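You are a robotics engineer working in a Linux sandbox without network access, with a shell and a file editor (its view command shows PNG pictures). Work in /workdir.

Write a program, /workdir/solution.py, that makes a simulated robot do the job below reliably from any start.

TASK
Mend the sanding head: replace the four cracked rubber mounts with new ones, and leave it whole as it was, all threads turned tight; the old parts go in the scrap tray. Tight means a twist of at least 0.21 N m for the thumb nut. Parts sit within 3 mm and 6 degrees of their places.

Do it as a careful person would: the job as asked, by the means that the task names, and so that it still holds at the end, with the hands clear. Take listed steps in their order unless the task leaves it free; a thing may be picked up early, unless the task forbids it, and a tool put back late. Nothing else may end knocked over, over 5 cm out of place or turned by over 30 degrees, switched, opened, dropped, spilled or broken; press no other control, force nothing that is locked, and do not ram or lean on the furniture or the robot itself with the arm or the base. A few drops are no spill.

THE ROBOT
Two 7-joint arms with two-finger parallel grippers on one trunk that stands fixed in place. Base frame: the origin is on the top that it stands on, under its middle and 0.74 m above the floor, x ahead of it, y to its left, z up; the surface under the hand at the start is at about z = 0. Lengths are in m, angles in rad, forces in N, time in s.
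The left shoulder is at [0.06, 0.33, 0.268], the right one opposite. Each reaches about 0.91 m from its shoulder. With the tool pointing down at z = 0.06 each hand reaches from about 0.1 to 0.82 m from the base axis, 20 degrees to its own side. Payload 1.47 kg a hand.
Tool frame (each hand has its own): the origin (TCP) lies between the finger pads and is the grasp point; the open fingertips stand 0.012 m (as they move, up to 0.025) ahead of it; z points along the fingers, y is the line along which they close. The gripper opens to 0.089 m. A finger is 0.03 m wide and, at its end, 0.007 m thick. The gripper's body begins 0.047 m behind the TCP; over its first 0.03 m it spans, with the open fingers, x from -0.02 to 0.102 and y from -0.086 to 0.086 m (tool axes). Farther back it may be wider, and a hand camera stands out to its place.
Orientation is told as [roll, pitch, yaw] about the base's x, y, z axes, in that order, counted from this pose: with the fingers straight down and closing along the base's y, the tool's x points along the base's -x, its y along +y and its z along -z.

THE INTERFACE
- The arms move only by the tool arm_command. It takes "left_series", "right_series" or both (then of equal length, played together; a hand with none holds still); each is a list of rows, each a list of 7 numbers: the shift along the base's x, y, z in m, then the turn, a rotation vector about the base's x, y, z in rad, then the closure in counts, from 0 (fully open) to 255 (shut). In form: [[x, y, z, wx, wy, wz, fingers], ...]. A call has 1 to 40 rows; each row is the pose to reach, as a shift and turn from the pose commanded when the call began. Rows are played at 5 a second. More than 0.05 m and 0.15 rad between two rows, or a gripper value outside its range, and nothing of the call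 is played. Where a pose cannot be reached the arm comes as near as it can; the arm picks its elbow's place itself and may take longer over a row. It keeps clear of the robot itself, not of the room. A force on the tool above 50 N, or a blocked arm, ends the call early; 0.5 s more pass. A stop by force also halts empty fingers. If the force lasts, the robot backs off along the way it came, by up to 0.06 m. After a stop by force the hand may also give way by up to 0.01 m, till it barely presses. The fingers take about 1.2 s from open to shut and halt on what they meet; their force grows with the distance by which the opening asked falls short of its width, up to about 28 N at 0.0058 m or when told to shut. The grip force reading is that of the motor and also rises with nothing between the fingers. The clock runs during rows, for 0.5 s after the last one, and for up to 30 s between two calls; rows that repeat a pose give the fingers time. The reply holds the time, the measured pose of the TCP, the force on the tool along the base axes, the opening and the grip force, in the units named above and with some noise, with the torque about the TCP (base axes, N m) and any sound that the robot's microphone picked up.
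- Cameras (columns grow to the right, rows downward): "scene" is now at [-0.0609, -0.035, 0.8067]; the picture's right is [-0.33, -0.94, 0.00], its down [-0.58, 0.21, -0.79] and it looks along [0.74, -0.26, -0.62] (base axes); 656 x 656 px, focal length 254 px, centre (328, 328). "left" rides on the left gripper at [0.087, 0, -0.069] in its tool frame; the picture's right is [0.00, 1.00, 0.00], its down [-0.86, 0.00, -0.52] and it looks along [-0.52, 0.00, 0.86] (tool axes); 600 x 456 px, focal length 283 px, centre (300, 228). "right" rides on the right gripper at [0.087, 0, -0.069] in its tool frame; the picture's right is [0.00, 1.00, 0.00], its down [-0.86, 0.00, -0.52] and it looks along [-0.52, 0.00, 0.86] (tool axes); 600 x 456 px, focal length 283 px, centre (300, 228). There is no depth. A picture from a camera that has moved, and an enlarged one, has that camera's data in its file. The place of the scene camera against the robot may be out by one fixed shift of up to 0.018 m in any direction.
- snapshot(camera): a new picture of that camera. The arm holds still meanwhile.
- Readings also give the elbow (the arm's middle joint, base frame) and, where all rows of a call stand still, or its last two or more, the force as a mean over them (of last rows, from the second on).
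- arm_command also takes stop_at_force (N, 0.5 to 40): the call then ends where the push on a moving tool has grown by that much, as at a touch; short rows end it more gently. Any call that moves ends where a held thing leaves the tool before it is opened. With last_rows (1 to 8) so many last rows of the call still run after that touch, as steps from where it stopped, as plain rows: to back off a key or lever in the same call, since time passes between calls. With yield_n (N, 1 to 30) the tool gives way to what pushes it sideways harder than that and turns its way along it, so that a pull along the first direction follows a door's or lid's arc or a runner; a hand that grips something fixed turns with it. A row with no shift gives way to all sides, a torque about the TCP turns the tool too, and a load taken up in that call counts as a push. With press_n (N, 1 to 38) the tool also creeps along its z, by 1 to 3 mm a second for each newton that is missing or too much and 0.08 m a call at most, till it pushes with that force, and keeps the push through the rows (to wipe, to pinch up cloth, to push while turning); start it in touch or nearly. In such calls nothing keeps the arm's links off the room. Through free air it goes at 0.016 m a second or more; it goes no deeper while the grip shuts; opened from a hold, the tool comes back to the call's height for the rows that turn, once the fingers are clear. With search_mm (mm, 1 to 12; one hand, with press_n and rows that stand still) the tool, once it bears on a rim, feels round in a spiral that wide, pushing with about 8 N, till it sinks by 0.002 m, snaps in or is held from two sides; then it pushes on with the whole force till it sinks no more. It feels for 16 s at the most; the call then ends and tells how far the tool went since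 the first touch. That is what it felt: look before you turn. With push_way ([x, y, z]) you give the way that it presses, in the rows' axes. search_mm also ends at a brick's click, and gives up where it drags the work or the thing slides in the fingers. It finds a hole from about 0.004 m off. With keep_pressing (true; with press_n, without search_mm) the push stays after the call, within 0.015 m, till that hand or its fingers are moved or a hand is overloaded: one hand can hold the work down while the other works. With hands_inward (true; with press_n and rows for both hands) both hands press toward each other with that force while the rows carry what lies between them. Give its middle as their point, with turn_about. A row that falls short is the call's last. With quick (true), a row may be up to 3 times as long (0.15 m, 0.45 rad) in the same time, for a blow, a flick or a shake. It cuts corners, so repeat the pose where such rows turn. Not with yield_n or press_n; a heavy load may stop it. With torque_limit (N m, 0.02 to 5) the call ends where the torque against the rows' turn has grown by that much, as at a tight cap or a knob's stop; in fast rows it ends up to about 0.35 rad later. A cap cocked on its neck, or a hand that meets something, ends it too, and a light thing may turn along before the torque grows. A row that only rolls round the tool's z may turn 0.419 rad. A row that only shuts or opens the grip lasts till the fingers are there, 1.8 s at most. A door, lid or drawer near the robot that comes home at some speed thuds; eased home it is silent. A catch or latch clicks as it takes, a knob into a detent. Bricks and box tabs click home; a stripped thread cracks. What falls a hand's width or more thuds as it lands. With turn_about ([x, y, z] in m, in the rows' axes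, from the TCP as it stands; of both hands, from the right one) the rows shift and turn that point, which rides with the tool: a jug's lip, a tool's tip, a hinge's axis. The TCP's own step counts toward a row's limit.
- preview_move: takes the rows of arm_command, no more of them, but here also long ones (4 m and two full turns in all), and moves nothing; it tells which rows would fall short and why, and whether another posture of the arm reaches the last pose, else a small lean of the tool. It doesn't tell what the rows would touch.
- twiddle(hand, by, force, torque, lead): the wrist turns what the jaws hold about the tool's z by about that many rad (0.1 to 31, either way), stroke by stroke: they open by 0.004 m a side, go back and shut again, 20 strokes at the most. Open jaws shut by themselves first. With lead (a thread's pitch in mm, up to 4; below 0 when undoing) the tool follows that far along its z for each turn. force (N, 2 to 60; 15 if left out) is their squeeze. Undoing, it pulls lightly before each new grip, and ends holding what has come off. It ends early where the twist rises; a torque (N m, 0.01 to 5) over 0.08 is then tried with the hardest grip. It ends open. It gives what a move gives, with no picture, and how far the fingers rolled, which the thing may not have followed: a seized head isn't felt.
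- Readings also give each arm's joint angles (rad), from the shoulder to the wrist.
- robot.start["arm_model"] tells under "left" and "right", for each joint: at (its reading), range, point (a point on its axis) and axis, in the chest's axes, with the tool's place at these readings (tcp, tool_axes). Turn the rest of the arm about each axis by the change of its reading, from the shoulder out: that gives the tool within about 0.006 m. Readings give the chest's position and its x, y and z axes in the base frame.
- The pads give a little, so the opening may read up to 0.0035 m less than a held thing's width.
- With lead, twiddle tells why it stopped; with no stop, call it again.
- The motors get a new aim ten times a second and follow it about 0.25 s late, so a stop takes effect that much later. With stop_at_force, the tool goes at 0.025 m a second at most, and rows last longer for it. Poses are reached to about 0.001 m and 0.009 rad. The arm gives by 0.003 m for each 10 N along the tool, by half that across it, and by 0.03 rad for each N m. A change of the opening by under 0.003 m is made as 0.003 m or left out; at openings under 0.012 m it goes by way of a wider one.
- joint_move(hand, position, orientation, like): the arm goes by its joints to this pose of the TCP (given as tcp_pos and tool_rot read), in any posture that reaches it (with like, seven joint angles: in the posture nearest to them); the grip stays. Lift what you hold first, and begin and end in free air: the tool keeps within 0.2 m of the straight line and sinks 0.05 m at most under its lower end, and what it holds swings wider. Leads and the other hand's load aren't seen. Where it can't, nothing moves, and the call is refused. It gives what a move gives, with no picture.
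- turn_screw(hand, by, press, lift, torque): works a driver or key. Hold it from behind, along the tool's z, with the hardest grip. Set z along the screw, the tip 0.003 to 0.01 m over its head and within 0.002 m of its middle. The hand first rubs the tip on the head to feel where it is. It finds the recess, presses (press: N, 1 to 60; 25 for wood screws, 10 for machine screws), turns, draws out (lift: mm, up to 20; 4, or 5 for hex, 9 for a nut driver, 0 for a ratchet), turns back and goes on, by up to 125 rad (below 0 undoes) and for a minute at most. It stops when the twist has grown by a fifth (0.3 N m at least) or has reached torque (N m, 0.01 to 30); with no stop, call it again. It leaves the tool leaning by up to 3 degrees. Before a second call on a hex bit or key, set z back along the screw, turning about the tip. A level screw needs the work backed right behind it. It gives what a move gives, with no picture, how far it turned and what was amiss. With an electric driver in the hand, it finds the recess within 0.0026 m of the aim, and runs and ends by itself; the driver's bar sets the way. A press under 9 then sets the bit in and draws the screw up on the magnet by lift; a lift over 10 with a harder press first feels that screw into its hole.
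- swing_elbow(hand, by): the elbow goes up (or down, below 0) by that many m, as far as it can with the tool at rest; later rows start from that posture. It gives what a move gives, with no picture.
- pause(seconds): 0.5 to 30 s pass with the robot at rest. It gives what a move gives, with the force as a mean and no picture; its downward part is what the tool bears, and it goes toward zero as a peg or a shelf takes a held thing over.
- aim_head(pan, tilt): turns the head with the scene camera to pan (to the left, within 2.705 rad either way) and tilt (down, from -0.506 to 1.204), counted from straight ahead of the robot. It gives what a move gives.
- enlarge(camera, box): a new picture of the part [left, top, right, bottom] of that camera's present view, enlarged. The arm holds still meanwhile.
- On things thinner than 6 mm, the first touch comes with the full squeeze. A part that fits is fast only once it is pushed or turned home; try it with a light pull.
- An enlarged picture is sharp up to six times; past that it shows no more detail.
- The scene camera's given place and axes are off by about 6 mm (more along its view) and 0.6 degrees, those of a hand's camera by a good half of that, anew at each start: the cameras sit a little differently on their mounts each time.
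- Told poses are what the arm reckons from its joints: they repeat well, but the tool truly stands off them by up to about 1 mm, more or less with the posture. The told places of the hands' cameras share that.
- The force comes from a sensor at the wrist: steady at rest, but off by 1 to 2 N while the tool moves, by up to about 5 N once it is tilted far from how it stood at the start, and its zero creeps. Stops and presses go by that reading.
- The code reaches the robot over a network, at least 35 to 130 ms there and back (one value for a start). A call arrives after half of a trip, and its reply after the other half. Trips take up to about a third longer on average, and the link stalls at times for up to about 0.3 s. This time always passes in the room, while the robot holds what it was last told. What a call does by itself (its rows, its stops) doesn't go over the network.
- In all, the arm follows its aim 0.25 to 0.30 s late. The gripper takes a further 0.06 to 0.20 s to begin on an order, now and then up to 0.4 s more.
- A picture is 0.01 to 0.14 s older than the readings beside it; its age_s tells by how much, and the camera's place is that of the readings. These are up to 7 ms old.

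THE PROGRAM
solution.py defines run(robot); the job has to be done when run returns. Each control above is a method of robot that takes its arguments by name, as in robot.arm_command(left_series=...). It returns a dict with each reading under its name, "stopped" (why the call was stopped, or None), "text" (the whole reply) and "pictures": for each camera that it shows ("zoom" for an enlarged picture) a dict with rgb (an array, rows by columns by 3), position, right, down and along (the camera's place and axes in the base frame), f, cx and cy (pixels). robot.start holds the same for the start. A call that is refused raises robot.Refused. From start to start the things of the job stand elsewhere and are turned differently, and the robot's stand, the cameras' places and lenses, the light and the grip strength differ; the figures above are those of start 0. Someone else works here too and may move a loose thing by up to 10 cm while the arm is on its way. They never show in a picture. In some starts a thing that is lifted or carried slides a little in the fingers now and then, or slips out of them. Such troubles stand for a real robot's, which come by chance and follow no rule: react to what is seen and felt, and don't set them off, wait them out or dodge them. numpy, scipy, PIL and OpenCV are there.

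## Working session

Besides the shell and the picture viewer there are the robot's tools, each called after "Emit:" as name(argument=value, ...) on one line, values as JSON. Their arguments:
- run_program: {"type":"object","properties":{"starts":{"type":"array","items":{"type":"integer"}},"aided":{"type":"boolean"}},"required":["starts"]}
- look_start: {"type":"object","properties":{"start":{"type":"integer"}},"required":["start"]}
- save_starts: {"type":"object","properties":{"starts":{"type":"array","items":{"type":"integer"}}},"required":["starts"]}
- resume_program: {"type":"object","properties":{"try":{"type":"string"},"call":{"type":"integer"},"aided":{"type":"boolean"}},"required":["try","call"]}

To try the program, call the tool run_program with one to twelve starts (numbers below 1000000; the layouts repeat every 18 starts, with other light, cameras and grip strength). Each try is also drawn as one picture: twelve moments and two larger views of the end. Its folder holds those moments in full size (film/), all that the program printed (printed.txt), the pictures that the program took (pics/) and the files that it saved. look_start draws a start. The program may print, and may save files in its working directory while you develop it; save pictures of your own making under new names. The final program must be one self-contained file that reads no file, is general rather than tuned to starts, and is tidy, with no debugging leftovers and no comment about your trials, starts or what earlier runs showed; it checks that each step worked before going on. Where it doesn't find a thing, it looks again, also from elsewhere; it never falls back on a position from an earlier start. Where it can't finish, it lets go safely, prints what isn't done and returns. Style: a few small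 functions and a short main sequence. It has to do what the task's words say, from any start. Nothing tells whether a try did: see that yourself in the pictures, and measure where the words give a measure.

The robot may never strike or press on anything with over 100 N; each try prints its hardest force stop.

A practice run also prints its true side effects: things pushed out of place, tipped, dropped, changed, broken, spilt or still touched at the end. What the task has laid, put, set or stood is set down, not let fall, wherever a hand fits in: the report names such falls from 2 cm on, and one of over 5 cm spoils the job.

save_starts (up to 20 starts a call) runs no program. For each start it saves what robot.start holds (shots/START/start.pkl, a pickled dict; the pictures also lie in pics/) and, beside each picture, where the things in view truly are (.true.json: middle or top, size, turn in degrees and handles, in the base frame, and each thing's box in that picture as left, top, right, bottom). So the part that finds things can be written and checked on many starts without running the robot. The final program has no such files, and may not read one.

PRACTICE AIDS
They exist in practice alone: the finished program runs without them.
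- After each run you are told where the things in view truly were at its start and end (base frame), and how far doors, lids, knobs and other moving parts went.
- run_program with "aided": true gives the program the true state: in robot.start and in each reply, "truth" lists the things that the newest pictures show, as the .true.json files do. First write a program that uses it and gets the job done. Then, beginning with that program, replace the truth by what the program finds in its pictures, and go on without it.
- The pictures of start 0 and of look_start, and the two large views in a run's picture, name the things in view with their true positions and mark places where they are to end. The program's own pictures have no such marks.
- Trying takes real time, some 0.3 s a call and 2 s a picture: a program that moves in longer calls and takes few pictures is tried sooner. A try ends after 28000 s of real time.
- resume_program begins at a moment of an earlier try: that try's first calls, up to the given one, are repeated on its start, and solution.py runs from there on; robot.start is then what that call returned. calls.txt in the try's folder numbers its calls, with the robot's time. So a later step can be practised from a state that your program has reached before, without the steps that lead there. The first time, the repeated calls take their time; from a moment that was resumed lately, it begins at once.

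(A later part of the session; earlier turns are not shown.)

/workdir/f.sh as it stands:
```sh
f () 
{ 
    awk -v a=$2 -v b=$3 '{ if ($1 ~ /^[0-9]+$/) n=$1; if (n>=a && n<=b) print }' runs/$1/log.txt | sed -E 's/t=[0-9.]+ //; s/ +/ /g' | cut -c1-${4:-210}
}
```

Emit:
run_program(starts=[3053,3060,3061,3062,3064,3065,3066,3068,3070,3073,3075,3077], aided=true)

```text
start 3053: the program ran to its end; ended at 1520 s after 653 calls; force stops 0; side effects: none; picture: runs/057_start3053/film.png
truly, at the start (base frame, m): new rubber mount middle [0.353, -0.331, 0.028], turned -45.0 degrees; new rubber mount middle [0.385, -0.299, 0.028], turned -45.0 degrees; new rubber mount middle [0.416, -0.267, 0.028], turned -45.0 degrees; new rubber mount middle [0.448, -0.236, 0.028], turned -45.0 degrees; pad plate middle [0.506, -0.414, 0.109], turned -45.0 degrees; sanding pad middle [0.506, -0.414, 0.124], turned -45.0 degrees; cracked rubber mount middle [0.449, -0.383, 0.092], turned -45.0 degrees; cracked rubber mount middle [0.474, -0.357, 0.092], turned -45.0 degrees; cracked rubber mount middle [0.537, -0.47, 0.092], turned -45.0 degrees; cracked rubber mount middle [0.562, -0.445, 0.092], turned -45.0 degrees; scrap tray top [0.593, -0.554, 0.004], turned 147.0 degrees; spares block middle [0.386, -0.269, 0.008], turned -45.0 degrees; leaflet middle [0.693, -0.246, 0.133], turned -46.0 degrees; scrap tray middle [0.593, -0.554, 0.015], turned 147.0 degrees
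truly, at the end (base frame, m): new rubber mount middle [0.537, -0.471, 0.092], turned -45.0 degrees; new rubber mount middle [0.563, -0.445, 0.092], turned 135.0 degrees; new rubber mount middle [0.474, -0.357, 0.092], turned -89.0 degrees; new rubber mount middle [0.449, -0.383, 0.092], turned -60.0 degrees; pad plate middle [0.506, -0.414, 0.109], turned -45.0 degrees; sanding pad middle [0.506, -0.414, 0.124], turned -45.0 degrees; cracked rubber mount middle [0.592, -0.518, 0.022], turned 45.0 degrees; cracked rubber mount middle [0.56, -0.569, 0.022], turned 138.0 degrees; cracked rubber mount middle [0.626, -0.54, 0.022], turned 28.0 degrees; cracked rubber mount middle [0.594, -0.591, 0.022], turned 144.0 degrees; scrap tray top [0.593, -0.554, 0.004], turned 147.0 degrees; scrap tray middle [0.593, -0.554, 0.015], turned 147.0 degrees; walnut panel middle [0.696, -0.682, 0.047], turned -45.0 degrees; walnut panel middle [0.732, -0.647, 0.047], turned -45.0 degrees; cross bar middle [0.659, -0.734, 0.015], turned -45.0 degrees; cross bar middle [0.622, -0.771, 0.015], turned -45.0 degrees

start 3060: the program ran to its end; ended at 1350 s after 675 calls; force stops 0; side effects: none; picture: runs/057_start3060/film.png
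truly, at the start (base frame, m): new rubber mount middle [0.39, -0.343, 0.028], turned -35.0 degrees; new rubber mount middle [0.416, -0.307, 0.028], turned -35.0 degrees; new rubber mount middle [0.442, -0.27, 0.028], turned -35.0 degrees; new rubber mount middle [0.469, -0.233, 0.028], turned -35.0 degrees; pad plate middle [0.506, -0.414, 0.109], turned -45.0 degrees; sanding pad middle [0.506, -0.414, 0.124], turned -45.0 degrees; cracked rubber mount middle [0.449, -0.383, 0.092], turned -45.0 degrees; cracked rubber mount middle [0.474, -0.357, 0.092], turned -45.0 degrees; cracked rubber mount middle [0.537, -0.47, 0.092], turned -45.0 degrees; scrap tray top [0.667, -0.493, 0.004], turned 127.0 degrees; spares block middle [0.413, -0.277, 0.008], turned -35.0 degrees; scrap tray middle [0.667, -0.493, 0.015], turned 127.0 degrees; walnut panel middle [0.696, -0.682, 0.047], turned -45.0 degrees; walnut panel middle [0.732, -0.647, 0.047], turned -45.0 degrees; walnut panel middle [0.767, -0.612, 0.047], turned -45.0 degrees; cross bar middle [0.659, -0.734, 0.015], turned -45.0 degrees
truly, at the end (base frame, m): new rubber mount middle [0.537, -0.47, 0.092], turned 61.0 degrees; new rubber mount middle [0.475, -0.357, 0.092], turned -75.0 degrees; new rubber mount middle [0.563, -0.445, 0.092], turned -60.0 degrees; new rubber mount middle [0.361, -0.256, 0.008], turned -75.0 degrees; pad plate middle [0.481, -0.594, 0.005], turned -45.0 degrees; thumb nut middle [0.322, -0.223, 0.006], turned -140.0 degrees; sanding pad middle [0.343, -0.456, 0.017], turned -45.0 degrees; cracked rubber mount middle [0.679, -0.46, 0.022], turned -31.0 degrees; cracked rubber mount middle [0.63, -0.495, 0.022], turned 30.0 degrees; cracked rubber mount middle [0.703,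 -0.491, 0.022], turned -45.0 degrees; scrap tray top [0.667, -0.493, 0.004], turned 127.0 degrees; spares block middle [0.414, -0.278, 0.008], turned -35.0 degrees; leaflet middle [0.743, -0.223, 0.133], turned -38.0 degrees; scrap tray middle [0.667, -0.493, 0.015], turned 127.0 degrees
Stopped: the new mount is not in the fingers. Not done: fit new mounts, put together, check and withdraw

start 3061: the program ran to its end; ended at 1420 s after 679 calls; force stops 0; side effects: none; picture: runs/057_start3061/film.png
truly, at the start (base frame, m): new rubber mount middle [0.467, 0.289, 0.028], turned 52.0 degrees; new rubber mount middle [0.432, 0.317, 0.028], turned 52.0 degrees; new rubber mount middle [0.396, 0.345, 0.028], turned 52.0 degrees; new rubber mount middle [0.361, 0.372, 0.028], turned 52.0 degrees; pad plate middle [0.484, 0.435, 0.109], turned 45.0 degrees; sanding pad middle [0.484, 0.435, 0.124], turned 45.0 degrees; cracked rubber mount middle [0.453, 0.378, 0.092], turned 45.0 degrees; scrap tray top [0.656, 0.525, 0.004], turned 38.0 degrees; leaflet middle [0.371, 0.578, 0.133], turned 46.0 degrees; spares block middle [0.401, 0.315, 0.008], turned 52.0 degrees; scrap tray middle [0.656, 0.525, 0.015], turned 38.0 degrees
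truly, at the end (base frame, m): new rubber mount middle [0.453, 0.378, 0.092], turned -57.0 degrees; new rubber mount middle [0.541, 0.466, 0.092], turned 45.0 degrees; pad plate middle [0.485, 0.435, 0.109], turned 45.0 degrees; sanding pad middle [0.485, 0.435, 0.124], turned 45.0 degrees; cracked rubber mount middle [0.69, 0.515, 0.022], turned -21.0 degrees; cracked rubber mount middle [0.655, 0.566, 0.012], turned -15.0 degrees; cracked rubber mount middle [0.658, 0.49, 0.022], turned 135.0 degrees; cracked rubber mount middle [0.621, 0.536, 0.022], turned 135.0 degrees; scrap tray top [0.656, 0.526, 0.004], turned 38.0 degrees; scrap tray middle [0.656, 0.526, 0.015], turned 38.0 degrees; walnut panel middle [0.753, 0.626, 0.047], turned 45.0 degrees; walnut panel middle [0.718, 0.661, 0.047], turned 45.0 degrees; cross bar middle [0.805, 0.588, 0.015], turned 45.0 degrees; cross bar middle [0.841, 0.552, 0.015], turned 45.0 degrees; walnut panel middle [0.682, 0.697, 0.047], turned 45.0 degrees; panel rack middle [0.7, 0.679, 0.012], turned 45.0 degrees

start 3062: the program ran to its end; ended at 1148 s after 586 calls; force stops 0; side effects: mount old0 was dropped, not set down; picture: runs/057_start3062/film.png
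truly, at the start (base frame, m): new rubber mount middle [0.54, 0.275, 0.028], turned 61.0 degrees; new rubber mount middle [0.501, 0.297, 0.028], turned 61.0 degrees; new rubber mount middle [0.462, 0.319, 0.028], turned 61.0 degrees; new rubber mount middle [0.422, 0.341, 0.028], turned 61.0 degrees; pad plate middle [0.484, 0.435, 0.109], turned 45.0 degrees; sanding pad middle [0.484, 0.435, 0.124], turned 45.0 degrees; cracked rubber mount middle [0.453, 0.378, 0.092], turned 45.0 degrees; cracked rubber mount middle [0.428, 0.404, 0.092], turned 45.0 degrees; scrap tray top [0.588, 0.56, 0.004], turned -82.0 degrees; leaflet middle [-0.006, 0.459, 0.811], turned 45.0 degrees
truly, at the end (base frame, m): new rubber mount middle [0.54, 0.275, 0.028], turned 61.0 degrees; new rubber mount middle [0.501, 0.297, 0.028], turned 61.0 degrees; new rubber mount middle [0.462, 0.319, 0.028], turned 61.0 degrees; new rubber mount middle [0.422, 0.341, 0.028], turned 61.0 degrees; pad plate middle [0.645, 0.369, 0.005], turned 45.0 degrees; thick washer middle [0.454, 0.198, 0.003], turned 45.0 degrees; thumb nut middle [0.296, 0.059, 0.006], turned -178.0 degrees; sanding pad middle [0.368, 0.156, 0.017], turned -44.0 degrees; cracked rubber mount middle [0.619, 0.59, 0.012], turned 121.0 degrees; cracked rubber mount middle [0.556, 0.578, 0.022], turned -180.0 degrees; cracked rubber mount middle [0.621, 0.545, 0.022], turned -15.0 degrees; cracked rubber mount middle [0.562, 0.538, 0.022], turned 165.0 degrees; scrap tray top [0.588, 0.561, 0.004], turned -82.0 degrees; walnut panel middle [0.718, 0.661, 0.047], turned 45.0 degrees; walnut panel middle [0.682, 0.697, 0.047], turned 45.0 degrees; scrap tray middle [0.588, 0.561, 0.015], turned -82.0 degrees
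Stopped: the old mount is not in the fingers. Not done: scrap old mounts, fit new mounts, put together, check and withdraw

start 3064: the program ran to its end; ended at 755 s after 355 calls; force stops 0; side effects: mount old3 was dropped, not set down; picture: runs/057_start3064/film.png
truly, at the start (base frame, m): new rubber mount middle [0.274, -0.42, 0.028], turned -47.0 degrees; new rubber mount middle [0.307, -0.389, 0.028], turned -47.0 degrees; new rubber mount middle [0.339, -0.359, 0.028], turned -47.0 degrees; new rubber mount middle [0.372, -0.328, 0.028], turned -47.0 degrees; pad plate middle [0.506, -0.414, 0.109], turned -45.0 degrees; sanding pad middle [0.506, -0.414, 0.124], turned -45.0 degrees; cracked rubber mount middle [0.449, -0.383, 0.092], turned -45.0 degrees; cracked rubber mount middle [0.474, -0.357, 0.092], turned -45.0 degrees; cracked rubber mount middle [0.537, -0.47, 0.092], turned -45.0 degrees; cracked rubber mount middle [0.562, -0.445, 0.092], turned -45.0 degrees; scrap tray top [0.61, -0.56, 0.004], turned -40.0 degrees; spares block middle [0.309, -0.359, 0.008], turned -47.0 degrees; leaflet middle [0.757, -0.207, 0.133], turned -49.0 degrees; scrap tray middle [0.61, -0.56, 0.015], turned -40.0 degrees
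truly, at the end (base frame, m): new rubber mount middle [0.274, -0.42, 0.028], turned -47.0 degrees; new rubber mount middle [0.307, -0.389, 0.028], turned -47.0 degrees; new rubber mount middle [0.339, -0.359, 0.028], turned -47.0 degrees; new rubber mount middle [0.372, -0.328, 0.028], turned -47.0 degrees; pad plate middle [0.449, -0.583, 0.005], turned -45.0 degrees; thick washer middle [0.364, -0.477, 0.003], turned -45.0 degrees; thumb nut middle [0.672, -0.425, 0.006], turned -48.0 degrees; sanding pad middle [0.259, -0.137, 0.017], turned 45.0 degrees; cracked rubber mount middle [0.449, -0.383, 0.092], turned -45.0 degrees; cracked rubber mount middle [0.474, -0.357, 0.092], turned -45.0 degrees; cracked rubber mount middle [0.537, -0.47, 0.092], turned -45.0 degrees; cracked rubber mount middle [0.611, -0.516, 0.012], turned 43.0 degrees; scrap tray top [0.61, -0.56, 0.004], turned -40.0 degrees; scrap tray middle [0.61, -0.56, 0.015], turned -40.0 degrees; walnut panel middle [0.732, -0.647, 0.047], turned -45.0 degrees; walnut panel middle [0.767, -0.612, 0.047], turned -45.0 degrees
Stopped: the old mount is not in the fingers. Not done: scrap old mounts, fit new mounts, put together, check and withdraw

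start 3065: the program ran to its end; ended at 682 s after 312 calls; force stops 0; side effects: mount old3 was dropped, not set down; picture: runs/057_start3065/film.png
truly, at the start (base frame, m): new rubber mount middle [0.351, -0.393, 0.028], turned -40.0 degrees; new rubber mount middle [0.38, -0.359, 0.028], turned -40.0 degrees; new rubber mount middle [0.409, -0.325, 0.028], turned -40.0 degrees; new rubber mount middle [0.438, -0.291, 0.028], turned -40.0 degrees; pad plate middle [0.506, -0.414, 0.109], turned -45.0 degrees; sanding pad middle [0.506, -0.414, 0.124], turned -45.0 degrees; cracked rubber mount middle [0.449, -0.383, 0.092], turned -45.0 degrees; cracked rubber mount middle [0.474, -0.357, 0.092], turned -45.0 degrees; cracked rubber mount middle [0.537, -0.47, 0.092], turned -45.0 degrees; scrap tray top [0.617, -0.55, 0.004], turned -52.0 degrees; spares block middle [0.379, -0.329, 0.008], turned -40.0 degrees; leaflet middle [0.705, -0.258, 0.133], turned -47.0 degrees; scrap tray middle [0.617, -0.55, 0.015], turned -52.0 degrees
truly, at the end (base frame, m): new rubber mount middle [0.351, -0.393, 0.028], turned -40.0 degrees; new rubber mount middle [0.38, -0.359, 0.028], turned -40.0 degrees; new rubber mount middle [0.409, -0.325, 0.028], turned -40.0 degrees; new rubber mount middle [0.438, -0.291, 0.028], turned -40.0 degrees; pad plate middle [0.449, -0.584, 0.005], turned -45.0 degrees; thick washer middle [0.364, -0.477, 0.003], turned -45.0 degrees; thumb nut middle [0.3, -0.456, 0.006], turned -166.0 degrees; sanding pad middle [0.258, -0.117, 0.017], turned 45.0 degrees; cracked rubber mount middle [0.449, -0.383, 0.092], turned -45.0 degrees; cracked rubber mount middle [0.474, -0.357, 0.092], turned -45.0 degrees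; cracked rubber mount middle [0.537, -0.47, 0.092], turned -45.0 degrees; cracked rubber mount middle [0.594, -0.445, 0.008], turned -58.0 degrees; scrap tray top [0.618, -0.551, 0.004], turned -52.0 degrees; scrap tray middle [0.618, -0.551, 0.015], turned -52.0 degrees; leaflet middle [0.705, -0.258, 0.133], turned -47.0 degrees; walnut panel middle [0.767, -0.612, 0.047], turned -45.0 degrees
Stopped: the old mount cannot be touched from above. Not done: scrap old mounts, fit new mounts, put together, check and withdraw

start 3066: the program ran to its end; ended at 1591 s after 771 calls; force stops 0; side effects: none; picture: runs/057_start3066/film.png
truly, at the start (base frame, m): new rubber mount middle [0.495, 0.246, 0.028], turned 46.0 degrees; new rubber mount middle [0.463, 0.277, 0.028], turned 46.0 degrees; new rubber mount middle [0.43, 0.308, 0.028], turned 46.0 degrees; new rubber mount middle [0.398, 0.339, 0.028], turned 46.0 degrees; pad plate middle [0.484, 0.435, 0.109], turned 45.0 degrees; sanding pad middle [0.484, 0.435, 0.124], turned 45.0 degrees; cracked rubber mount middle [0.453, 0.378, 0.092], turned 45.0 degrees; cracked rubber mount middle [0.428, 0.404, 0.092], turned 45.0 degrees; cracked rubber mount middle [0.515, 0.492, 0.092], turned 45.0 degrees; scrap tray top [0.634, 0.426, 0.004], turned -22.0 degrees; leaflet middle [0.327, 0.689, 0.133], turned 59.0 degrees; spares block middle [0.433, 0.278, 0.008], turned 46.0 degrees
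truly, at the end (base frame, m): new rubber mount middle [0.541, 0.465, 0.092], turned 15.0 degrees; new rubber mount middle [0.453, 0.379, 0.092], turned 138.0 degrees; pad plate middle [0.484, 0.435, 0.109], turned 44.0 degrees; sanding pad middle [0.484, 0.435, 0.124], turned 45.0 degrees; cracked rubber mount middle [0.627, 0.462, 0.022], turned -30.0 degrees; cracked rubber mount middle [0.605, 0.406, 0.022], turned 60.0 degrees; cracked rubber mount middle [0.665, 0.447, 0.022], turned 18.0 degrees; cracked rubber mount middle [0.642, 0.392, 0.022], turned 75.0 degrees; scrap tray top [0.635, 0.426, 0.004], turned -22.0 degrees; scrap tray middle [0.635, 0.426, 0.015], turned -22.0 degrees; walnut panel middle [0.753, 0.626, 0.047], turned 45.0 degrees; walnut panel middle [0.718, 0.661, 0.047], turned 45.0 degrees; cross bar middle [0.805, 0.588, 0.015], turned 45.0 degrees; cross bar middle [0.841, 0.552, 0.015], turned 45.0 degrees; walnut panel middle [0.682, 0.697, 0.047], turned 45.0 degrees; panel rack middle [0.7, 0.679, 0.012], turned 45.0 degrees

start 3068: the program ran to its end; ended at 785 s after 379 calls; force stops 0; side effects: mount old1 was dropped, not set down; picture: runs/057_start3068/film.png
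truly, at the start (base frame, m): new rubber mount middle [0.378, -0.437, 0.028], turned -36.0 degrees; new rubber mount middle [0.404, -0.401, 0.028], turned -36.0 degrees; new rubber mount middle [0.431, -0.364, 0.028], turned -36.0 degrees; new rubber mount middle [0.457, -0.328, 0.028], turned -36.0 degrees; pad plate middle [0.541, -0.449, 0.109], turned -45.0 degrees; sanding pad middle [0.541, -0.449, 0.124], turned -45.0 degrees; cracked rubber mount middle [0.484, -0.418, 0.092], turned -45.0 degrees; scrap tray top [0.46, -0.563, 0.004], turned -124.0 degrees; leaflet middle [0.699, -0.292, 0.133], turned -48.0 degrees; spares block middle [0.401, -0.371, 0.008], turned -36.0 degrees; scrap tray middle [0.46, -0.563, 0.015], turned -124.0 degrees
truly, at the end (base frame, m): new rubber mount middle [0.378, -0.437, 0.028], turned -36.0 degrees; new rubber mount middle [0.404, -0.401, 0.028], turned -36.0 degrees; new rubber mount middle [0.457, -0.328, 0.028], turned -36.0 degrees; pad plate middle [0.601, -0.652, 0.005], turned 45.0 degrees; thick washer middle [0.336, -0.512, 0.003], turned -45.0 degrees; thumb nut middle [0.357, -0.194, 0.006], turned 53.0 degrees; sanding pad middle [0.294, -0.088, 0.017], turned 45.0 degrees; cracked rubber mount middle [0.484, -0.418, 0.092], turned -45.0 degrees; cracked rubber mount middle [0.484, -0.617, 0.012], turned -2.0 degrees; cracked rubber mount middle [0.572, -0.506, 0.092], turned -45.0 degrees; cracked rubber mount middle [0.498, -0.563, 0.022], turned -30.0 degrees; scrap tray top [0.461, -0.564, 0.004], turned -124.0 degrees; scrap tray middle [0.461, -0.564, 0.015], turned -124.0 degrees; walnut panel middle [0.732, -0.718, 0.047], turned -45.0 degrees; spares block middle [0.401, -0.371, 0.008],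 turned -36.0 degrees; cross bar middle [0.658, -0.806, 0.015], turned -45.0 degrees
Stopped: the old mount is not in the fingers. Not done: scrap old mounts, fit new mounts, put together, check and withdraw

start 3070: the program ran to its end; ended at 1634 s after 788 calls; force stops 0; side effects: none; picture: runs/057_start3070/film.png
truly, at the start (base frame, m): new rubber mount middle [0.513, 0.248, 0.028], turned 56.0 degrees; new rubber mount middle [0.475, 0.273, 0.028], turned 56.0 degrees; new rubber mount middle [0.438, 0.298, 0.028], turned 56.0 degrees; new rubber mount middle [0.4, 0.323, 0.028], turned 56.0 degrees; pad plate middle [0.484, 0.435, 0.109], turned 45.0 degrees; sanding pad middle [0.484, 0.435, 0.124], turned 45.0 degrees; cracked rubber mount middle [0.453, 0.378, 0.092], turned 45.0 degrees; cracked rubber mount middle [0.428, 0.404, 0.092], turned 45.0 degrees; scrap tray top [0.65, 0.52, 0.004], turned 39.0 degrees; leaflet middle [0.314, 0.652, 0.133], turned 45.0 degrees; spares block middle [0.445, 0.269, 0.008], turned 56.0 degrees
truly, at the end (base frame, m): new rubber mount middle [0.453, 0.379, 0.092], turned -73.0 degrees; new rubber mount middle [0.541, 0.466, 0.092], turned 135.0 degrees; pad plate middle [0.484, 0.435, 0.109], turned 45.0 degrees; sanding pad middle [0.484, 0.435, 0.124], turned 45.0 degrees; cracked rubber mount middle [0.615, 0.532, 0.022], turned 30.0 degrees; cracked rubber mount middle [0.653, 0.484, 0.022], turned 60.0 degrees; cracked rubber mount middle [0.646, 0.556, 0.022], turned 60.0 degrees; cracked rubber mount middle [0.683, 0.51, 0.022], turned -30.0 degrees; scrap tray top [0.65, 0.52, 0.004], turned 39.0 degrees; scrap tray middle [0.65, 0.52, 0.015], turned 39.0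 degrees; walnut panel middle [0.753, 0.626, 0.047], turned 45.0 degrees; walnut panel middle [0.718, 0.661, 0.047], turned 45.0 degrees; cross bar middle [0.805, 0.588, 0.015], turned 45.0 degrees; cross bar middle [0.841, 0.552, 0.015], turned 45.0 degrees; walnut panel middle [0.682, 0.697, 0.047], turned 45.0 degrees; panel rack middle [0.7, 0.679, 0.012], turned 45.0 degrees

start 3073: the program ran to its end; ended at 873 s after 377 calls; force stops 0; side effects: none; picture: runs/057_start3073/film.png
truly, at the start (base frame, m): new rubber mount middle [0.331, -0.321, 0.028], turned -50.0 degrees; new rubber mount middle [0.366, -0.292, 0.028], turned -50.0 degrees; new rubber mount middle [0.4, -0.263, 0.028], turned -50.0 degrees; new rubber mount middle [0.434, -0.233, 0.028], turned -50.0 degrees; pad plate middle [0.47, -0.378, 0.109], turned -45.0 degrees; sanding pad middle [0.47, -0.378, 0.124], turned -45.0 degrees; cracked rubber mount middle [0.414, -0.347, 0.092], turned -45.0 degrees; scrap tray top [0.569, -0.496, 0.004], turned 114.0 degrees; leaflet middle [0.683, -0.211, 0.133], turned -56.0 degrees; spares block middle [0.37, -0.262, 0.008], turned -50.0 degrees
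truly, at the end (base frame, m): new rubber mount middle [0.439, -0.322, 0.092], turned -179.0 degrees; new rubber mount middle [0.527, -0.409, 0.092], turned -90.0 degrees; new rubber mount middle [0.2, 0.129, 0.008], turned 44.0 degrees; pad plate middle [0.361, -0.474, 0.005], turned -45.0 degrees; thick washer middle [0.264, 0.024, 0.003], turned 45.0 degrees; thumb nut middle [0.221, 0.087, 0.006], turned 66.0 degrees; sanding pad middle [0.296, -0.091, 0.017], turned 45.0 degrees; leaflet middle [0.683, -0.211, 0.133], turned -56.0 degrees; spares block middle [0.37, -0.262, 0.008], turned -50.0 degrees
Stopped: the hand cannot be tilted here. Not done: fit new mounts, put together, check and withdraw

start 3075: the program ran to its end; ended at 766 s after 437 calls; force stops 0; side effects: mount old2 on the floor; platen washer on the floor; picture: runs/057_start3075/film.png
truly, at the start (base frame, m): new rubber mount middle [0.541, 0.259, 0.028], turned 67.0 degrees; new rubber mount middle [0.5, 0.276, 0.028], turned 67.0 degrees; new rubber mount middle [0.458, 0.294, 0.028], turned 67.0 degrees; new rubber mount middle [0.417, 0.311, 0.028], turned 67.0 degrees; pad plate middle [0.484, 0.435, 0.109], turned 45.0 degrees; sanding pad middle [0.484, 0.435, 0.124], turned 45.0 degrees; cracked rubber mount middle [0.453, 0.378, 0.092], turned 45.0 degrees; cracked rubber mount middle [0.428, 0.404, 0.092], turned 45.0 degrees; cracked rubber mount middle [0.515, 0.492, 0.092], turned 45.0 degrees; scrap tray top [0.667, 0.485, 0.004], turned -42.0 degrees; leaflet middle [0.369, 0.593, 0.133], turned 41.0 degrees; spares block middle [0.471, 0.267, 0.008], turned 67.0 degrees
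truly, at the end (base frame, m): new rubber mount middle [0.541, 0.259, 0.028], turned 67.0 degrees; new rubber mount middle [0.5, 0.276, 0.028], turned 67.0 degrees; new rubber mount middle [0.458, 0.294, 0.028], turned 67.0 degrees; new rubber mount middle [0.417, 0.311, 0.028], turned 67.0 degrees; pad plate middle [0.484, 0.434, 0.109], turned 11.0 degrees; thumb nut middle [0.627, 0.368, 0.006], turned -54.0 degrees; sanding pad middle [0.283, 0.05, 0.017], turned -45.0 degrees; cracked rubber mount middle [0.437, 0.391, 0.088], turned 52.0 degrees; scrap tray top [0.667, 0.485, 0.004], turned -42.0 degrees; spares block middle [0.471, 0.267, 0.008], turned 67.0 degrees; scrap tray middle [0.667, 0.485, 0.015], turned -42.0 degrees; leaflet middle [0.369, 0.593, 0.133], turned 41.0 degrees; walnut panel middle [0.753, 0.626, 0.047], turned 45.0 degrees; cross bar middle [0.841, 0.552, 0.015], turned 45.0 degrees; cross bar middle [0.805, 0.588, 0.015], turned 45.0 degrees; walnut panel middle [0.718, 0.661, 0.047], turned 45.0 degrees
Stopped: the washer was not found. Not done: take apart, scrap old mounts, fit new mounts, put together, check and withdraw

start 3077: the program ran to its end; ended at 1311 s after 588 calls; force stops 0; side effects: none; picture: runs/057_start3077/film.png
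truly, at the start (base frame, m): new rubber mount middle [0.342, -0.409, 0.028], turned -29.0 degrees; new rubber mount middle [0.364, -0.369, 0.028], turned -29.0 degrees; new rubber mount middle [0.386, -0.33, 0.028], turned -29.0 degrees; new rubber mount middle [0.407, -0.291, 0.028], turned -29.0 degrees; pad plate middle [0.506, -0.414, 0.109], turned -45.0 degrees; sanding pad middle [0.506, -0.414, 0.124], turned -45.0 degrees; cracked rubber mount middle [0.449, -0.383, 0.092], turned -45.0 degrees; cracked rubber mount middle [0.474, -0.357, 0.092], turned -45.0 degrees; cracked rubber mount middle [0.537, -0.47, 0.092], turned -45.0 degrees; scrap tray top [0.571, -0.571, 0.004], turned 29.0 degrees; spares block middle [0.357, -0.34, 0.008], turned -29.0 degrees; leaflet middle [0.733, -0.256, 0.133], turned -34.0 degrees
truly, at the end (base frame, m): new rubber mount middle [0.449, -0.383, 0.092], turned -59.0 degrees; new rubber mount middle [0.562, -0.445, 0.092], turned -30.0 degrees; new rubber mount middle [0.475, -0.357, 0.092], turned -75.0 degrees; new rubber mount middle [0.537, -0.47, 0.092], turned 60.0 degrees; pad plate middle [0.506, -0.414, 0.109], turned -45.0 degrees; sanding pad middle [0.506, -0.414, 0.124], turned -45.0 degrees; cracked rubber mount middle [0.538, -0.554, 0.022], turned -45.0 degrees; cracked rubber mount middle [0.567, -0.606, 0.022], turned -60.0 degrees; cracked rubber mount middle [0.574, -0.534, 0.022], turned 30.0 degrees; cracked rubber mount middle [0.602, -0.588, 0.022], turned -60.0 degrees; scrap tray top [0.572, -0.571, 0.004], turned 29.0 degrees; scrap tray middle [0.572, -0.571, 0.015], turned 29.0 degrees; walnut panel middle [0.697, -0.682, 0.047], turned -45.0 degrees; walnut panel middle [0.732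, -0.647, 0.047], turned -45.0 degrees; cross bar middle [0.659, -0.734, 0.015], turned -45.0 degrees; cross bar middle [0.622, -0.771, 0.015], turned -45.0 degrees
```

```bash
cd /workdir; for d in runs/057_*; do echo "== $d"; awk '{ if ($1 ~ /^[0-9]+$/) n=$1; if ($0 ~ /^(DROP|DELIV|PRINT|CRASH|FOUND|GRAB|TIP|SLID|RAISE)/ || $0 ~ /leant|passed its limit/) print n, substr($0,1,95) }' $d/log.txt | grep -v "not in the fingers in \(set_down\|insert\)" | head -16; done
```

```text
== runs/057_start3053
118 DROP old mount row 3 of 4
119 RAISE Lost the old mount is not in the fingers in pick
128 FOUND mount [ 0.5625 -0.4446  0.104 ] err [0.5 0.4] yaw 0.0 tilt 0
161 DELIVERED old mount 
265 DROP new mount row 1 of 2
301 FOUND mount [ 0.5114 -0.2398  0.03  ] err [-2.6 -2.8] yaw -0.0 tilt 90
312 GRAB new mount [ 0.5114 -0.2398  0.0082]
341 GRAB new mount [ 0.3753 -0.4041  0.016 ]
350 TIP new mount [ 0.3753 -0.4041  0.016 ]
400 DELIVERED new mount 
458 RAISE Lost the plate is not where it was left in pick
467 FOUND plate [ 0.3768 -0.4872  0.01  ] err [-0.2 -0.2] yaw 0.0 tilt 0
474 SLID plate [0. 0.] err [-0.2 -0.2] yaw 0.0 tilt 0 r 0.35
478 GRAB plate [ 0.3768 -0.4872  0.0093]
532 DROP washer row 0 of 1
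559 DELIVERED washer 
== runs/057_start3060
103 RAISE Lost the plate is not in the fingers in pick
118 FOUND plate [ 0.5052 -0.4144  0.114 ] err [ 0.2 -0.4] yaw 0.2 tilt 0
320 DROP new mount row 2 of 5
354 FOUND mount [ 0.4505 -0.393   0.104 ] err [ 0.5 -6. ] yaw -0.0 tilt 90
364 GRAB new mount [ 0.4505 -0.393   0.0887]
392 GRAB new mount [ 0.4861 -0.5056  0.016 ]
403 TIP new mount [ 0.4861 -0.5056  0.016 ]
480 FOUND mount [ 0.3625 -0.2509  0.03  ] err [3.5 0.1] yaw 0.0 tilt 90
492 GRAB new mount [ 0.3625 -0.2509  0.009 ]
500 RAISE Lost the new mount is not in the fingers in grab
532 FOUND mount [ 0.3631 -0.2513  0.03  ] err [ 4.1 -0.3] yaw 0.0 tilt 90
544 GRAB new mount [ 0.3631 -0.2513  0.0081]
552 RAISE Lost the new mount is not in the fingers in grab
593 FOUND mount [ 0.3647 -0.2566  0.03  ] err [ 3.7 -0.6] yaw 0.0 tilt 90
604 GRAB new mount [ 0.3647 -0.2566  0.0085]
613 RAISE Lost the new mount is not in the fingers in grab
== runs/057_start3061
170 DROP old mount row 5 of 6
171 RAISE Lost the old mount is not in the fingers in spot
207 FOUND mount [0.529  0.2437 0.03  ] err [ 2.  -3.3] yaw 0.0 tilt 90
220 GRAB old mount [0.529  0.2437 0.0091]
250 DELIVERED old mount 
315 DROP new mount row 6 of 7
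332 FOUND mount [0.4547 0.419  0.104 ] err [ 0.7 -0. ] yaw 0.0 tilt 0
370 DELIVERED new mount 
512 DROP washer row 0 of 1
540 DELIVERED washer 
551 RAISE Lost the nut is not in the fingers in pick
560 FOUND nut [0.5052 0.2075 0.012 ] err [0.2 0.5] yaw 0.0 tilt 0
567 SLID nut [0. 0.] err [-0.8 -0.5] yaw 0.0 tilt 0 r 0.46
== runs/057_start3062
100 FOUND pad [0.4825 0.4475 0.141 ] err [2.5 8.5] yaw 0.7 tilt 23
109 GRAB pad [0.4825 0.4475 0.1523]
304 DROP old mount row 3 of 9
338 FOUND mount [0.6232 0.5916 0.03  ] err [4.2 2.6] yaw 0.0 tilt 90
350 GRAB old mount [0.6232 0.5916 0.0127]
359 RAISE Lost the old mount is not in the fingers in grab
394 FOUND mount [0.6153 0.5881 0.03  ] err [-3.7 -1.9] yaw 0.0 tilt 90
408 GRAB old mount [0.6153 0.5881 0.0125]
417 RAISE Lost the old mount is not in the fingers in grab
448 FOUND mount [0.6233 0.5925 0.03  ] err [4.3 2.5] yaw 0.0 tilt 90
461 GRAB old mount [0.6233 0.5925 0.0128]
470 RAISE Lost the old mount is not in the fingers in grab
504 FOUND mount [0.6233 0.593  0.03  ] err [4.3 3. ] yaw 0.0 tilt 90
519 GRAB old mount [0.6233 0.593  0.0129]
528 RAISE Lost the old mount is not in the fingers in grab
561 FOUND mount [0.6156 0.5883 0.03  ] err [-3.4 -1.7] yaw 0.0 tilt 90
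== runs/057_start3064
121 DROP old mount row 0 of 2
122 RAISE Lost the old mount is not in the fingers in pick
149 FOUND mount [ 0.6068 -0.5127  0.03  ] err [-3.2  3.3] yaw 0.0 tilt 90
160 GRAB old mount [ 0.6068 -0.5127  0.0131]
168 RAISE Lost the old mount is not in the fingers in grab
195 FOUND mount [ 0.6078 -0.512   0.03  ] err [-2.2  4. ] yaw 0.0 tilt 90
206 GRAB old mount [ 0.6078 -0.512   0.0135]
214 RAISE Lost the old mount is not in the fingers in grab
241 FOUND mount [ 0.6078 -0.512   0.03  ] err [-3.2  4. ] yaw 0.0 tilt 90
252 GRAB old mount [ 0.6078 -0.512   0.0133]
260 RAISE Lost the old mount is not in the fingers in grab
287 FOUND mount [ 0.6149 -0.5198  0.03  ] err [ 3.9 -3.8] yaw 0.0 tilt 90
298 GRAB old mount [ 0.6149 -0.5198  0.0134]
306 RAISE Lost the old mount is not in the fingers in grab
333 FOUND mount [ 0.6086 -0.5127  0.03  ] err [-2.4  3.3] yaw 0.0 tilt 90
344 GRAB old mount [ 0.6086 -0.5127  0.0136]
== runs/057_start3065
121 DROP old mount row 5 of 11
122 RAISE Lost the old mount is not in the fingers in spot
149 FOUND mount [ 0.5985 -0.4427  0.03  ] err [4.5 2.3] yaw 0.0 tilt 90
185 FOUND mount [ 0.5987 -0.443   0.03  ] err [4.7 2. ] yaw 0.0 tilt 90
224 FOUND mount [ 0.5983 -0.4426  0.03  ] err [4.3 2.4] yaw 0.0 tilt 90
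263 FOUND mount [ 0.5987 -0.443   0.03  ] err [4.7 2. ] yaw 0.0 tilt 90
303 FOUND mount [ 0.5989 -0.4428  0.03  ] err [4.9 2.2] yaw 0.0 tilt 90
310 RAISE Unfinished the old mount cannot be touched from above in transfer
310 PRINT Stopped: the old mount cannot be touched from above. Not done: scrap old mounts, fit new 
== runs/057_start3066
198 DROP old mount row 6 of 7
210 FOUND mount [0.6329 0.4423 0.03  ] err [-1.1  0.3] yaw 0.0 tilt 0
250 DELIVERED old mount 
359 DROP new mount row 0 of 11
400 FOUND mount [0.5133 0.2862 0.03  ] err [ 2.3 -2.8] yaw 0.0 tilt 90
417 GRAB new mount [0.5133 0.2862 0.0084]
448 GRAB new mount [0.5295 0.3227 0.016 ]
458 TIP new mount [0.5295 0.3227 0.016 ]
521 DELIVERED new mount 
562 DROP plate row 2 of 6
573 FOUND plate [0.5249 0.588  0.01  ] err [-1.1  1. ] yaw -0.4 tilt 0
580 SLID plate [0. 0.] err [-2.1  0. ] yaw 0.6 tilt 0 r 0.53
609 DELIVERED plate 
614 RAISE Lost the washer is not where it was left in pick
623 FOUND washer [0.5323 0.3431 0.006 ] err [-0.7  0.1] yaw 0.0 tilt 0
631 SLID washer [0. 0.] err [-0.7  0.1] yaw 0.0 tilt 0 r 0.47
== runs/057_start3068
142 DROP old mount row 1 of 2
170 FOUND mount [ 0.4838 -0.621   0.03  ] err [ 0.8 -5. ] yaw 0.0 tilt 90
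181 GRAB old mount [ 0.4838 -0.621   0.0127]
189 RAISE Lost the old mount is not in the fingers in grab
216 FOUND mount [ 0.4839 -0.6118  0.03  ] err [0.9 4.2] yaw 0.0 tilt 90
227 GRAB old mount [ 0.4839 -0.6118  0.0129]
235 RAISE Lost the old mount is not in the fingers in grab
262 FOUND mount [ 0.4837 -0.6119  0.03  ] err [0.7 4.1] yaw 0.0 tilt 90
273 GRAB old mount [ 0.4837 -0.6119  0.0127]
281 RAISE Lost the old mount is not in the fingers in grab
311 FOUND mount [ 0.484  -0.6121  0.03  ] err [-0.   3.9] yaw 0.0 tilt 90
322 GRAB old mount [ 0.484  -0.6121  0.013 ]
330 RAISE Lost the old mount is not in the fingers in grab
357 FOUND mount [ 0.4844 -0.6119  0.03  ] err [0.4 5.1] yaw -0.0 tilt 90
368 GRAB old mount [ 0.4844 -0.6119  0.0129]
376 RAISE Lost the old mount is not in the fingers in grab
== runs/057_start3070
184 DROP old mount row 1 of 6
185 RAISE Lost the old mount is not in the fingers in spot
194 FOUND mount [0.4574 0.416  0.104 ] err [-0.6 -0. ] yaw -0.0 tilt 0
232 DELIVERED old mount 
382 DROP new mount row 2 of 11
420 FOUND mount [0.5249 0.2875 0.03  ] err [ 2.9 -3.5] yaw 0.0 tilt 90
433 GRAB new mount [0.5249 0.2875 0.0087]
465 GRAB new mount [0.5196 0.3433 0.016 ]
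474 TIP new mount [0.5196 0.3433 0.016 ]
535 DELIVERED new mount 
573 DROP washer row 7 of 12
612 FOUND washer [0.5958 0.2895 0.006 ] err [-0.2  0.5] yaw -0.0 tilt 0
619 SLID washer [0. 0.] err [-1.2  1.5] yaw -0.0 tilt 0 r 0.54
631 RAISE Lost the washer is not in the fingers in pick
640 FOUND washer [0.6246 0.3717 0.006 ] err [0.6 0.7] yaw -0.0 tilt 0
647 SLID washer [0. 0.] err [-0.4 -0.3] yaw -0.0 tilt 0 r 0.57
== runs/057_start3073
289 DROP new mount row 0 of 4
290 RAISE Lost the new mount is not in the fingers in pick
305 FOUND mount [ 0.4122 -0.2064  0.03  ] err [-3.8  3.6] yaw -0.0 tilt 91
316 GRAB new mount [ 0.4122 -0.2064  0.0235]
349 GRAB new mount [ 0.2372 -0.0036  0.016 ]
358 TIP new mount [ 0.2372 -0.0036  0.016 ]
375   375 arm_com t=871.5 p=[0.2097 0.1159 0.0988] r=[-0.002  1.051 -0.803] F=[-1.1  0.9 -0.5] w=0.
375 RAISE Unfinished the hand cannot be tilted here in tip_over
375 PRINT Stopped: the hand cannot be tilted here. Not done: fit new mounts, put together, check an
== runs/057_start3075
115 DROP washer row 1 of 12
174 FOUND washer [0.473  0.4866 0.006 ] no truth
237 FOUND washer [0.4782 0.4995 0.12  ] no truth
250 GRAB washer [0.4782 0.4995 0.0794]
258 RAISE Lost the washer is not in the fingers in grab
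312 FOUND washer [0.4957 0.3737 0.12  ] no truth
325 GRAB washer [0.4957 0.3737 0.0515]
332 RAISE Lost the washer is not in the fingers in grab
380 FOUND washer [0.4712 0.4867 0.006 ] no truth
435 RAISE Unfinished the washer was not found in search
435 PRINT Stopped: the washer was not found. Not done: take apart, scrap old mounts, fit new mounts
== runs/057_start3077
286 DROP new mount row 0 of 2
300 FOUND mount [ 0.4498 -0.3823  0.104 ] err [0.8 0.7] yaw 0.0 tilt 0
332 DELIVERED new mount 
367 DROP washer row 7 of 12
382 FOUND washer [ 0.4393 -0.4796  0.006 ] err [0.3 1.4] yaw 0.0 tilt 180
389 SLID washer [0. 0.] err [-0.7  2.4] yaw 0.0 tilt 180 r 0.41
415 DELIVERED washer 
424 RAISE Lost the nut is not in the fingers in pick
433 FOUND nut [ 0.366  -0.4863  0.012 ] err [1.  0.7] yaw 0.0 tilt 0
440 SLID nut [0. 0.] err [1.  0.7] yaw 0.0 tilt 0 r 0.34
516 DROP pad row 1 of 12
544 FOUND pad [ 0.2938 -0.1444  0.034 ] err [0.8 0.6] yaw -2.9 tilt 15
579 DELIVERED pad 
```

```bash
cd /workdir; source f.sh; f 057_start3064 149 169 170 | cut -c1-170; echo; f 057_start3068 170 190 170 | cut -c1-170 | tail -22; ls runs/057_start3064/pics | grep -E "^1[4-7]"|grep png; ls runs/057_start3068/pics | grep -E "^1[6-8]"|grep png; ls runs/057_start3062/pics | grep -E "^3[3-5]"|grep png;  ls runs/057_start3060/pics | grep -E "^4[0-9]"|grep png
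```

```text
 149 enlarge
spot mount score 0.58 share 0.35 err [-3.2 3.3] yaw 0.0 tilt 90 moved 9.8
FOUND mount [ 0.6068 -0.5127 0.03 ] err [-3.2 3.3] yaw 0.0 tilt 90
 150 arm_com p=[ 0.5467 -0.4655 0.1899] r=[-0.002 0.003 2.355] F=[ 0.1 0.2 -0.2] w=0.0888 q=[ 1.8 -0.35 -1.97 1.96 -0.36 1.07 0.78] 
 151 arm_com p=[ 0.5467 -0.4656 0.1898] r=[-0.002 0.003 2.355] F=[ 0. 0.5 -0.2] w=0.0 q=[ 1.8 -0.35 -1.97 1.96 -0.36 1.07 0.78] 
 152 arm_com p=[ 0.6073 -0.5129 0.1899] r=[-0.002 0. 2.356] F=[-0.3 0.1 -0.4] w=0.0 q=[ 2.04 -0.61 -2.14 1.62 -0.54 1.22 0.8 ] 
 153 arm_com p=[ 0.607 -0.513 0.1239] r=[-0.002 0.002 2.355] F=[-0.4 0.5 -0.1] w=0.0 q=[ 2.07 -0.68 -2.21 1.7 -0.61 1.07 0.84] {'stop_at_force': 4} 
 154 arm_com p=[ 0.6064 -0.5127 0.0584] r=[-0.002 0.002 2.355] F=[-0.4 0.2 -0.1] w=0.0 q=[ 2.11 -0.78 -2.28 1.74 -0.71 0.96 0.9 ] {'stop_at_force': 4} 
 155 arm_com p=[ 0.6069 -0.5129 0.0442] r=[-0.004 0.002 2.355] F=[-0.5 0. 1. ] w=0.0 q=[ 2.12 -0.8 -2.3 1.74 -0.73 0.94 0.92] {'stop_at_force': 4} ["stopped in row 8 (rig
 156 arm_com p=[ 0.607 -0.5128 0.0441] r=[-0.002 0.002 2.355] F=[-0.8 0.4 1.3] w=0.0 q=[ 2.12 -0.81 -2.29 1.74 -0.73 0.94 0.92] {'stop_at_force': 4} ["stopped in row 3 (r
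 157 arm_com p=[ 0.6067 -0.513 0.1897] r=[0.003 0. 2.354] F=[-0.8 0.3 0.2] w=0.0 q=[ 2.04 -0.61 -2.13 1.62 -0.55 1.22 0.81] 
 158 arm_com p=[ 0.5542 -0.4612 0.1896] r=[0.005 0. 2.351] F=[ 0.2 0.2 -0.2] w=0.0 q=[ 1.83 -0.4 -1.96 1.92 -0.42 1.1 0.83] 
 159 pause p=[ 0.5545 -0.461 0.1898] r=[ 0.005 -0.002 2.353] F=[ 0. 0. -0.2] w=0.0 q=[ 1.83 -0.4 -1.96 1.92 -0.42 1.1 0.83] 
 160 enlarge
NOSPOT old mount score 0.09 share 0.25 err [-3.2 3.3] yaw 0.0 tilt 90 moved 0.0
GRAB old mount [ 0.6068 -0.5127 0.0131]
 161 arm_com p=[ 0.6064 -0.5135 0.2295] r=[ 0.004 -0.003 2.353] F=[-0.2 0.1 -0.3] w=0.0 q=[ 2.03 -0.59 -2.09 1.54 -0.53 1.33 0.79] 
 162 arm_com p=[ 0.6069 -0.5128 0.2294] r=[ 0.005 -0.002 2.353] F=[-0.2 0.2 0.1] w=0.044 q=[ 2.03 -0.59 -2.09 1.54 -0.53 1.33 0.8 ] 
 163 arm_com p=[ 0.6069 -0.5123 0.164 ] r=[ 0.005 -0.003 2.353] F=[-0.4 0.5 0. ] w=0.044 q=[ 2.04 -0.65 -2.14 1.65 -0.59 1.18 0.83] {'stop_at_force': 6} 
 164 arm_com p=[ 0.6063 -0.5125 0.0978] r=[ 0.005 -0.003 2.353] F=[ 0. 0. -0.2] w=0.044 q=[ 2.08 -0.73 -2.22 1.72 -0.66 1.05 0.88] {'stop_at_force': 6} 
 165 arm_com p=[ 0.607 -0.5131 0.0467] r=[ 0.004 -0.002 2.353] F=[-0.9 -0.1 1.1] w=0.044 q=[ 2.11 -0.82 -2.28 1.73 -0.74 0.96 0.92] {'stop_at_force': 6} ["stopped in row 
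 166 arm_com p=[ 0.6079 -0.5128 0.0464] r=[0. 0. 2.355] F=[-0.8 0.3 0.9] w=0.044 q=[ 2.11 -0.82 -2.27 1.73 -0.75 0.96 0.92] {'stop_at_force': 6} ["stopped in row 3 (right
 167 arm_com p=[ 0.606 -0.5132 0.0475] r=[0.002 0. 2.353] F=[-0.5 -0.1 0.3] w=0.044 q=[ 2.1 -0.81 -2.27 1.74 -0.75 0.96 0.92] 
 168 arm_com p=[ 0.6061 -0.5132 0.0475] r=[0.002 0. 2.355] F=[-0.4 0.1 0.4] w=0.0 q=[ 2.1 -0.81 -2.27 1.74 -0.75 0.96 0.92] 
RAISE Lost the old mount is not in the fingers in grab
 169 arm_com p=[ 0.6061 -0.5132 0.0475] r=[0.002 0. 2.355] F=[-0.4 0.1 0.1] w=0.03 q=[ 2.1 -0.81 -2.27 1.74 -0.75 0.96 0.92] 
SEARCH mount

 175 arm_com p=[ 0.484 -0.621 0.0605] r=[ 0.004 -0.002 0.782] F=[0.5 0.4 0. ] w=0.0 q=[ 0.02 0.48 -0.66 2.04 0.43 0.76 1.46] {'stop_at_force': 4} 
 176 arm_com p=[ 0.4843 -0.6208 0.0437] r=[-0.007 0.005 0.782] F=[0.3 0.6 0.6] w=0.0 q=[ 0.02 0.52 -0.64 2.05 0.46 0.71 1.44] {'stop_at_force': 4} ["stopped in row 8 (rig
 T cracked r [0.483, -0.616, 0.012] y3.0 t90
 177 arm_com p=[ 0.4844 -0.621 0.0437] r=[-0.007 0.005 0.782] F=[0.3 0.5 0.5] w=0.0 q=[ 0.01 0.52 -0.64 2.05 0.46 0.71 1.44] {'stop_at_force': 4} ["stopped in row 2 (righ
 T cracked r [0.483, -0.616, 0.012] y7.0 t91
 178 arm_com p=[ 0.484 -0.621 0.1906] r=[ 0.004 -0.007 0.784] F=[ 0.5 0.4 -0.1] w=0.0 q=[ 0.12 0.25 -0.78 1.92 0.21 1.05 1.6 ] 
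 179 arm_com p=[ 0.5354 -0.5688 0.1894] r=[0.004 0.002 0.783] F=[0.5 0.2 0. ] w=0.0 q=[ 0.19 0.31 -0.73 1.84 0.24 1.08 1.73] 
 180 pause p=[ 0.5351 -0.5683 0.1896] r=[0.004 0. 0.786] F=[ 0.5 0.4 -0.1] w=0.0 q=[ 0.19 0.31 -0.73 1.85 0.24 1.07 1.73] 
 181 enlarge
NOSPOT old mount score 0.31 share 0.23 err [ 0.8 -5. ] yaw 0.0 tilt 90 moved 0.0
GRAB old mount [ 0.4838 -0.621 0.0127]
 182 arm_com p=[ 0.4834 -0.6204 0.2299] r=[0.007 0. 3.141] F=[ 0.5 0.6 -0.1] w=0.0 q=[-0.12 0.16 -0.51 1.86 0.08 1.13 -0.66] 
 183 arm_com p=[ 0.4836 -0.6208 0.2299] r=[0.007 0. 3.14 ] F=[ 0.5 0.5 -0.1] w=0.0432 q=[-0.12 0.16 -0.51 1.86 0.08 1.13 -0.66] 
 184 arm_com p=[ 0.4835 -0.6208 0.1638] r=[0.007 0. 3.14 ] F=[ 0.6 0.6 -0.1] w=0.0432 q=[-0.14 0.24 -0.49 1.97 0.13 0.96 -0.69] {'stop_at_force': 6} 
 185 arm_com p=[ 0.4833 -0.6212 0.0978] r=[0.007 0. 3.14 ] F=[0.5 0.6 0. ] w=0.0432 q=[-0.17 0.34 -0.46 2.04 0.2 0.8 -0.74] {'stop_at_force': 6} 
 186 arm_com p=[ 0.4841 -0.6217 0.0534] r=[ 0.007 -0.003 3.142] F=[0.7 1.4 2.4] w=0.0432 q=[-0.17 0.44 -0.45 2.05 0.28 0.7 -0.79] {'stop_at_force': 6} ["stopped in row 18
 187 arm_com p=[ 0.4837 -0.622 0.0533] r=[0.002 0.001 3.142] F=[0.7 1. 2.7] w=0.0436 q=[-0.18 0.44 -0.44 2.05 0.29 0.7 -0.8 ] {'stop_at_force': 6} ["stopped in row 4 (rig
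 188 arm_com p=[ 0.483 -0.6209 0.0539] r=[ 0. 0.001 -3.142] F=[1.2 1.2 1.7] w=0.0432 q=[-0.18 0.44 -0.44 2.06 0.29 0.7 -0.8 ] 
 189 arm_com p=[ 0.4836 -0.6221 0.0542] r=[ 0. -0.002 3.14 ] F=[ 0.5 -1.1 2.5] w=0.0 q=[-0.18 0.44 -0.44 2.05 0.28 0.71 -0.8 ] 
RAISE Lost the old mount is not in the fingers in grab
 190 arm_com p=[ 0.4833 -0.6205 0.0537] r=[-0.007 0.001 3.14 ] F=[0.6 1.6 1.6] w=0.03 q=[-0.18 0.44 -0.44 2.05 0.29 0.71 -0.81] 
SEARCH mount
151_zoom.png
154_zoom.png
157_right.png
160_right.png
163_right.png
167_right.png
170_right.png
173_zoom.png
166_zoom.png
173_zoom.png
176_zoom.png
179_right.png
182_right.png
186_right.png
189_right.png
332_zoom.png
345_zoom.png
352_zoom.png
355_zoom.png
359_left.png
400_zoom.png
424_zoom.png
427_zoom.png
430_zoom.png
456_zoom.png
475_zoom.png
489_zoom.png
494_zoom.png
497_zoom.png
```

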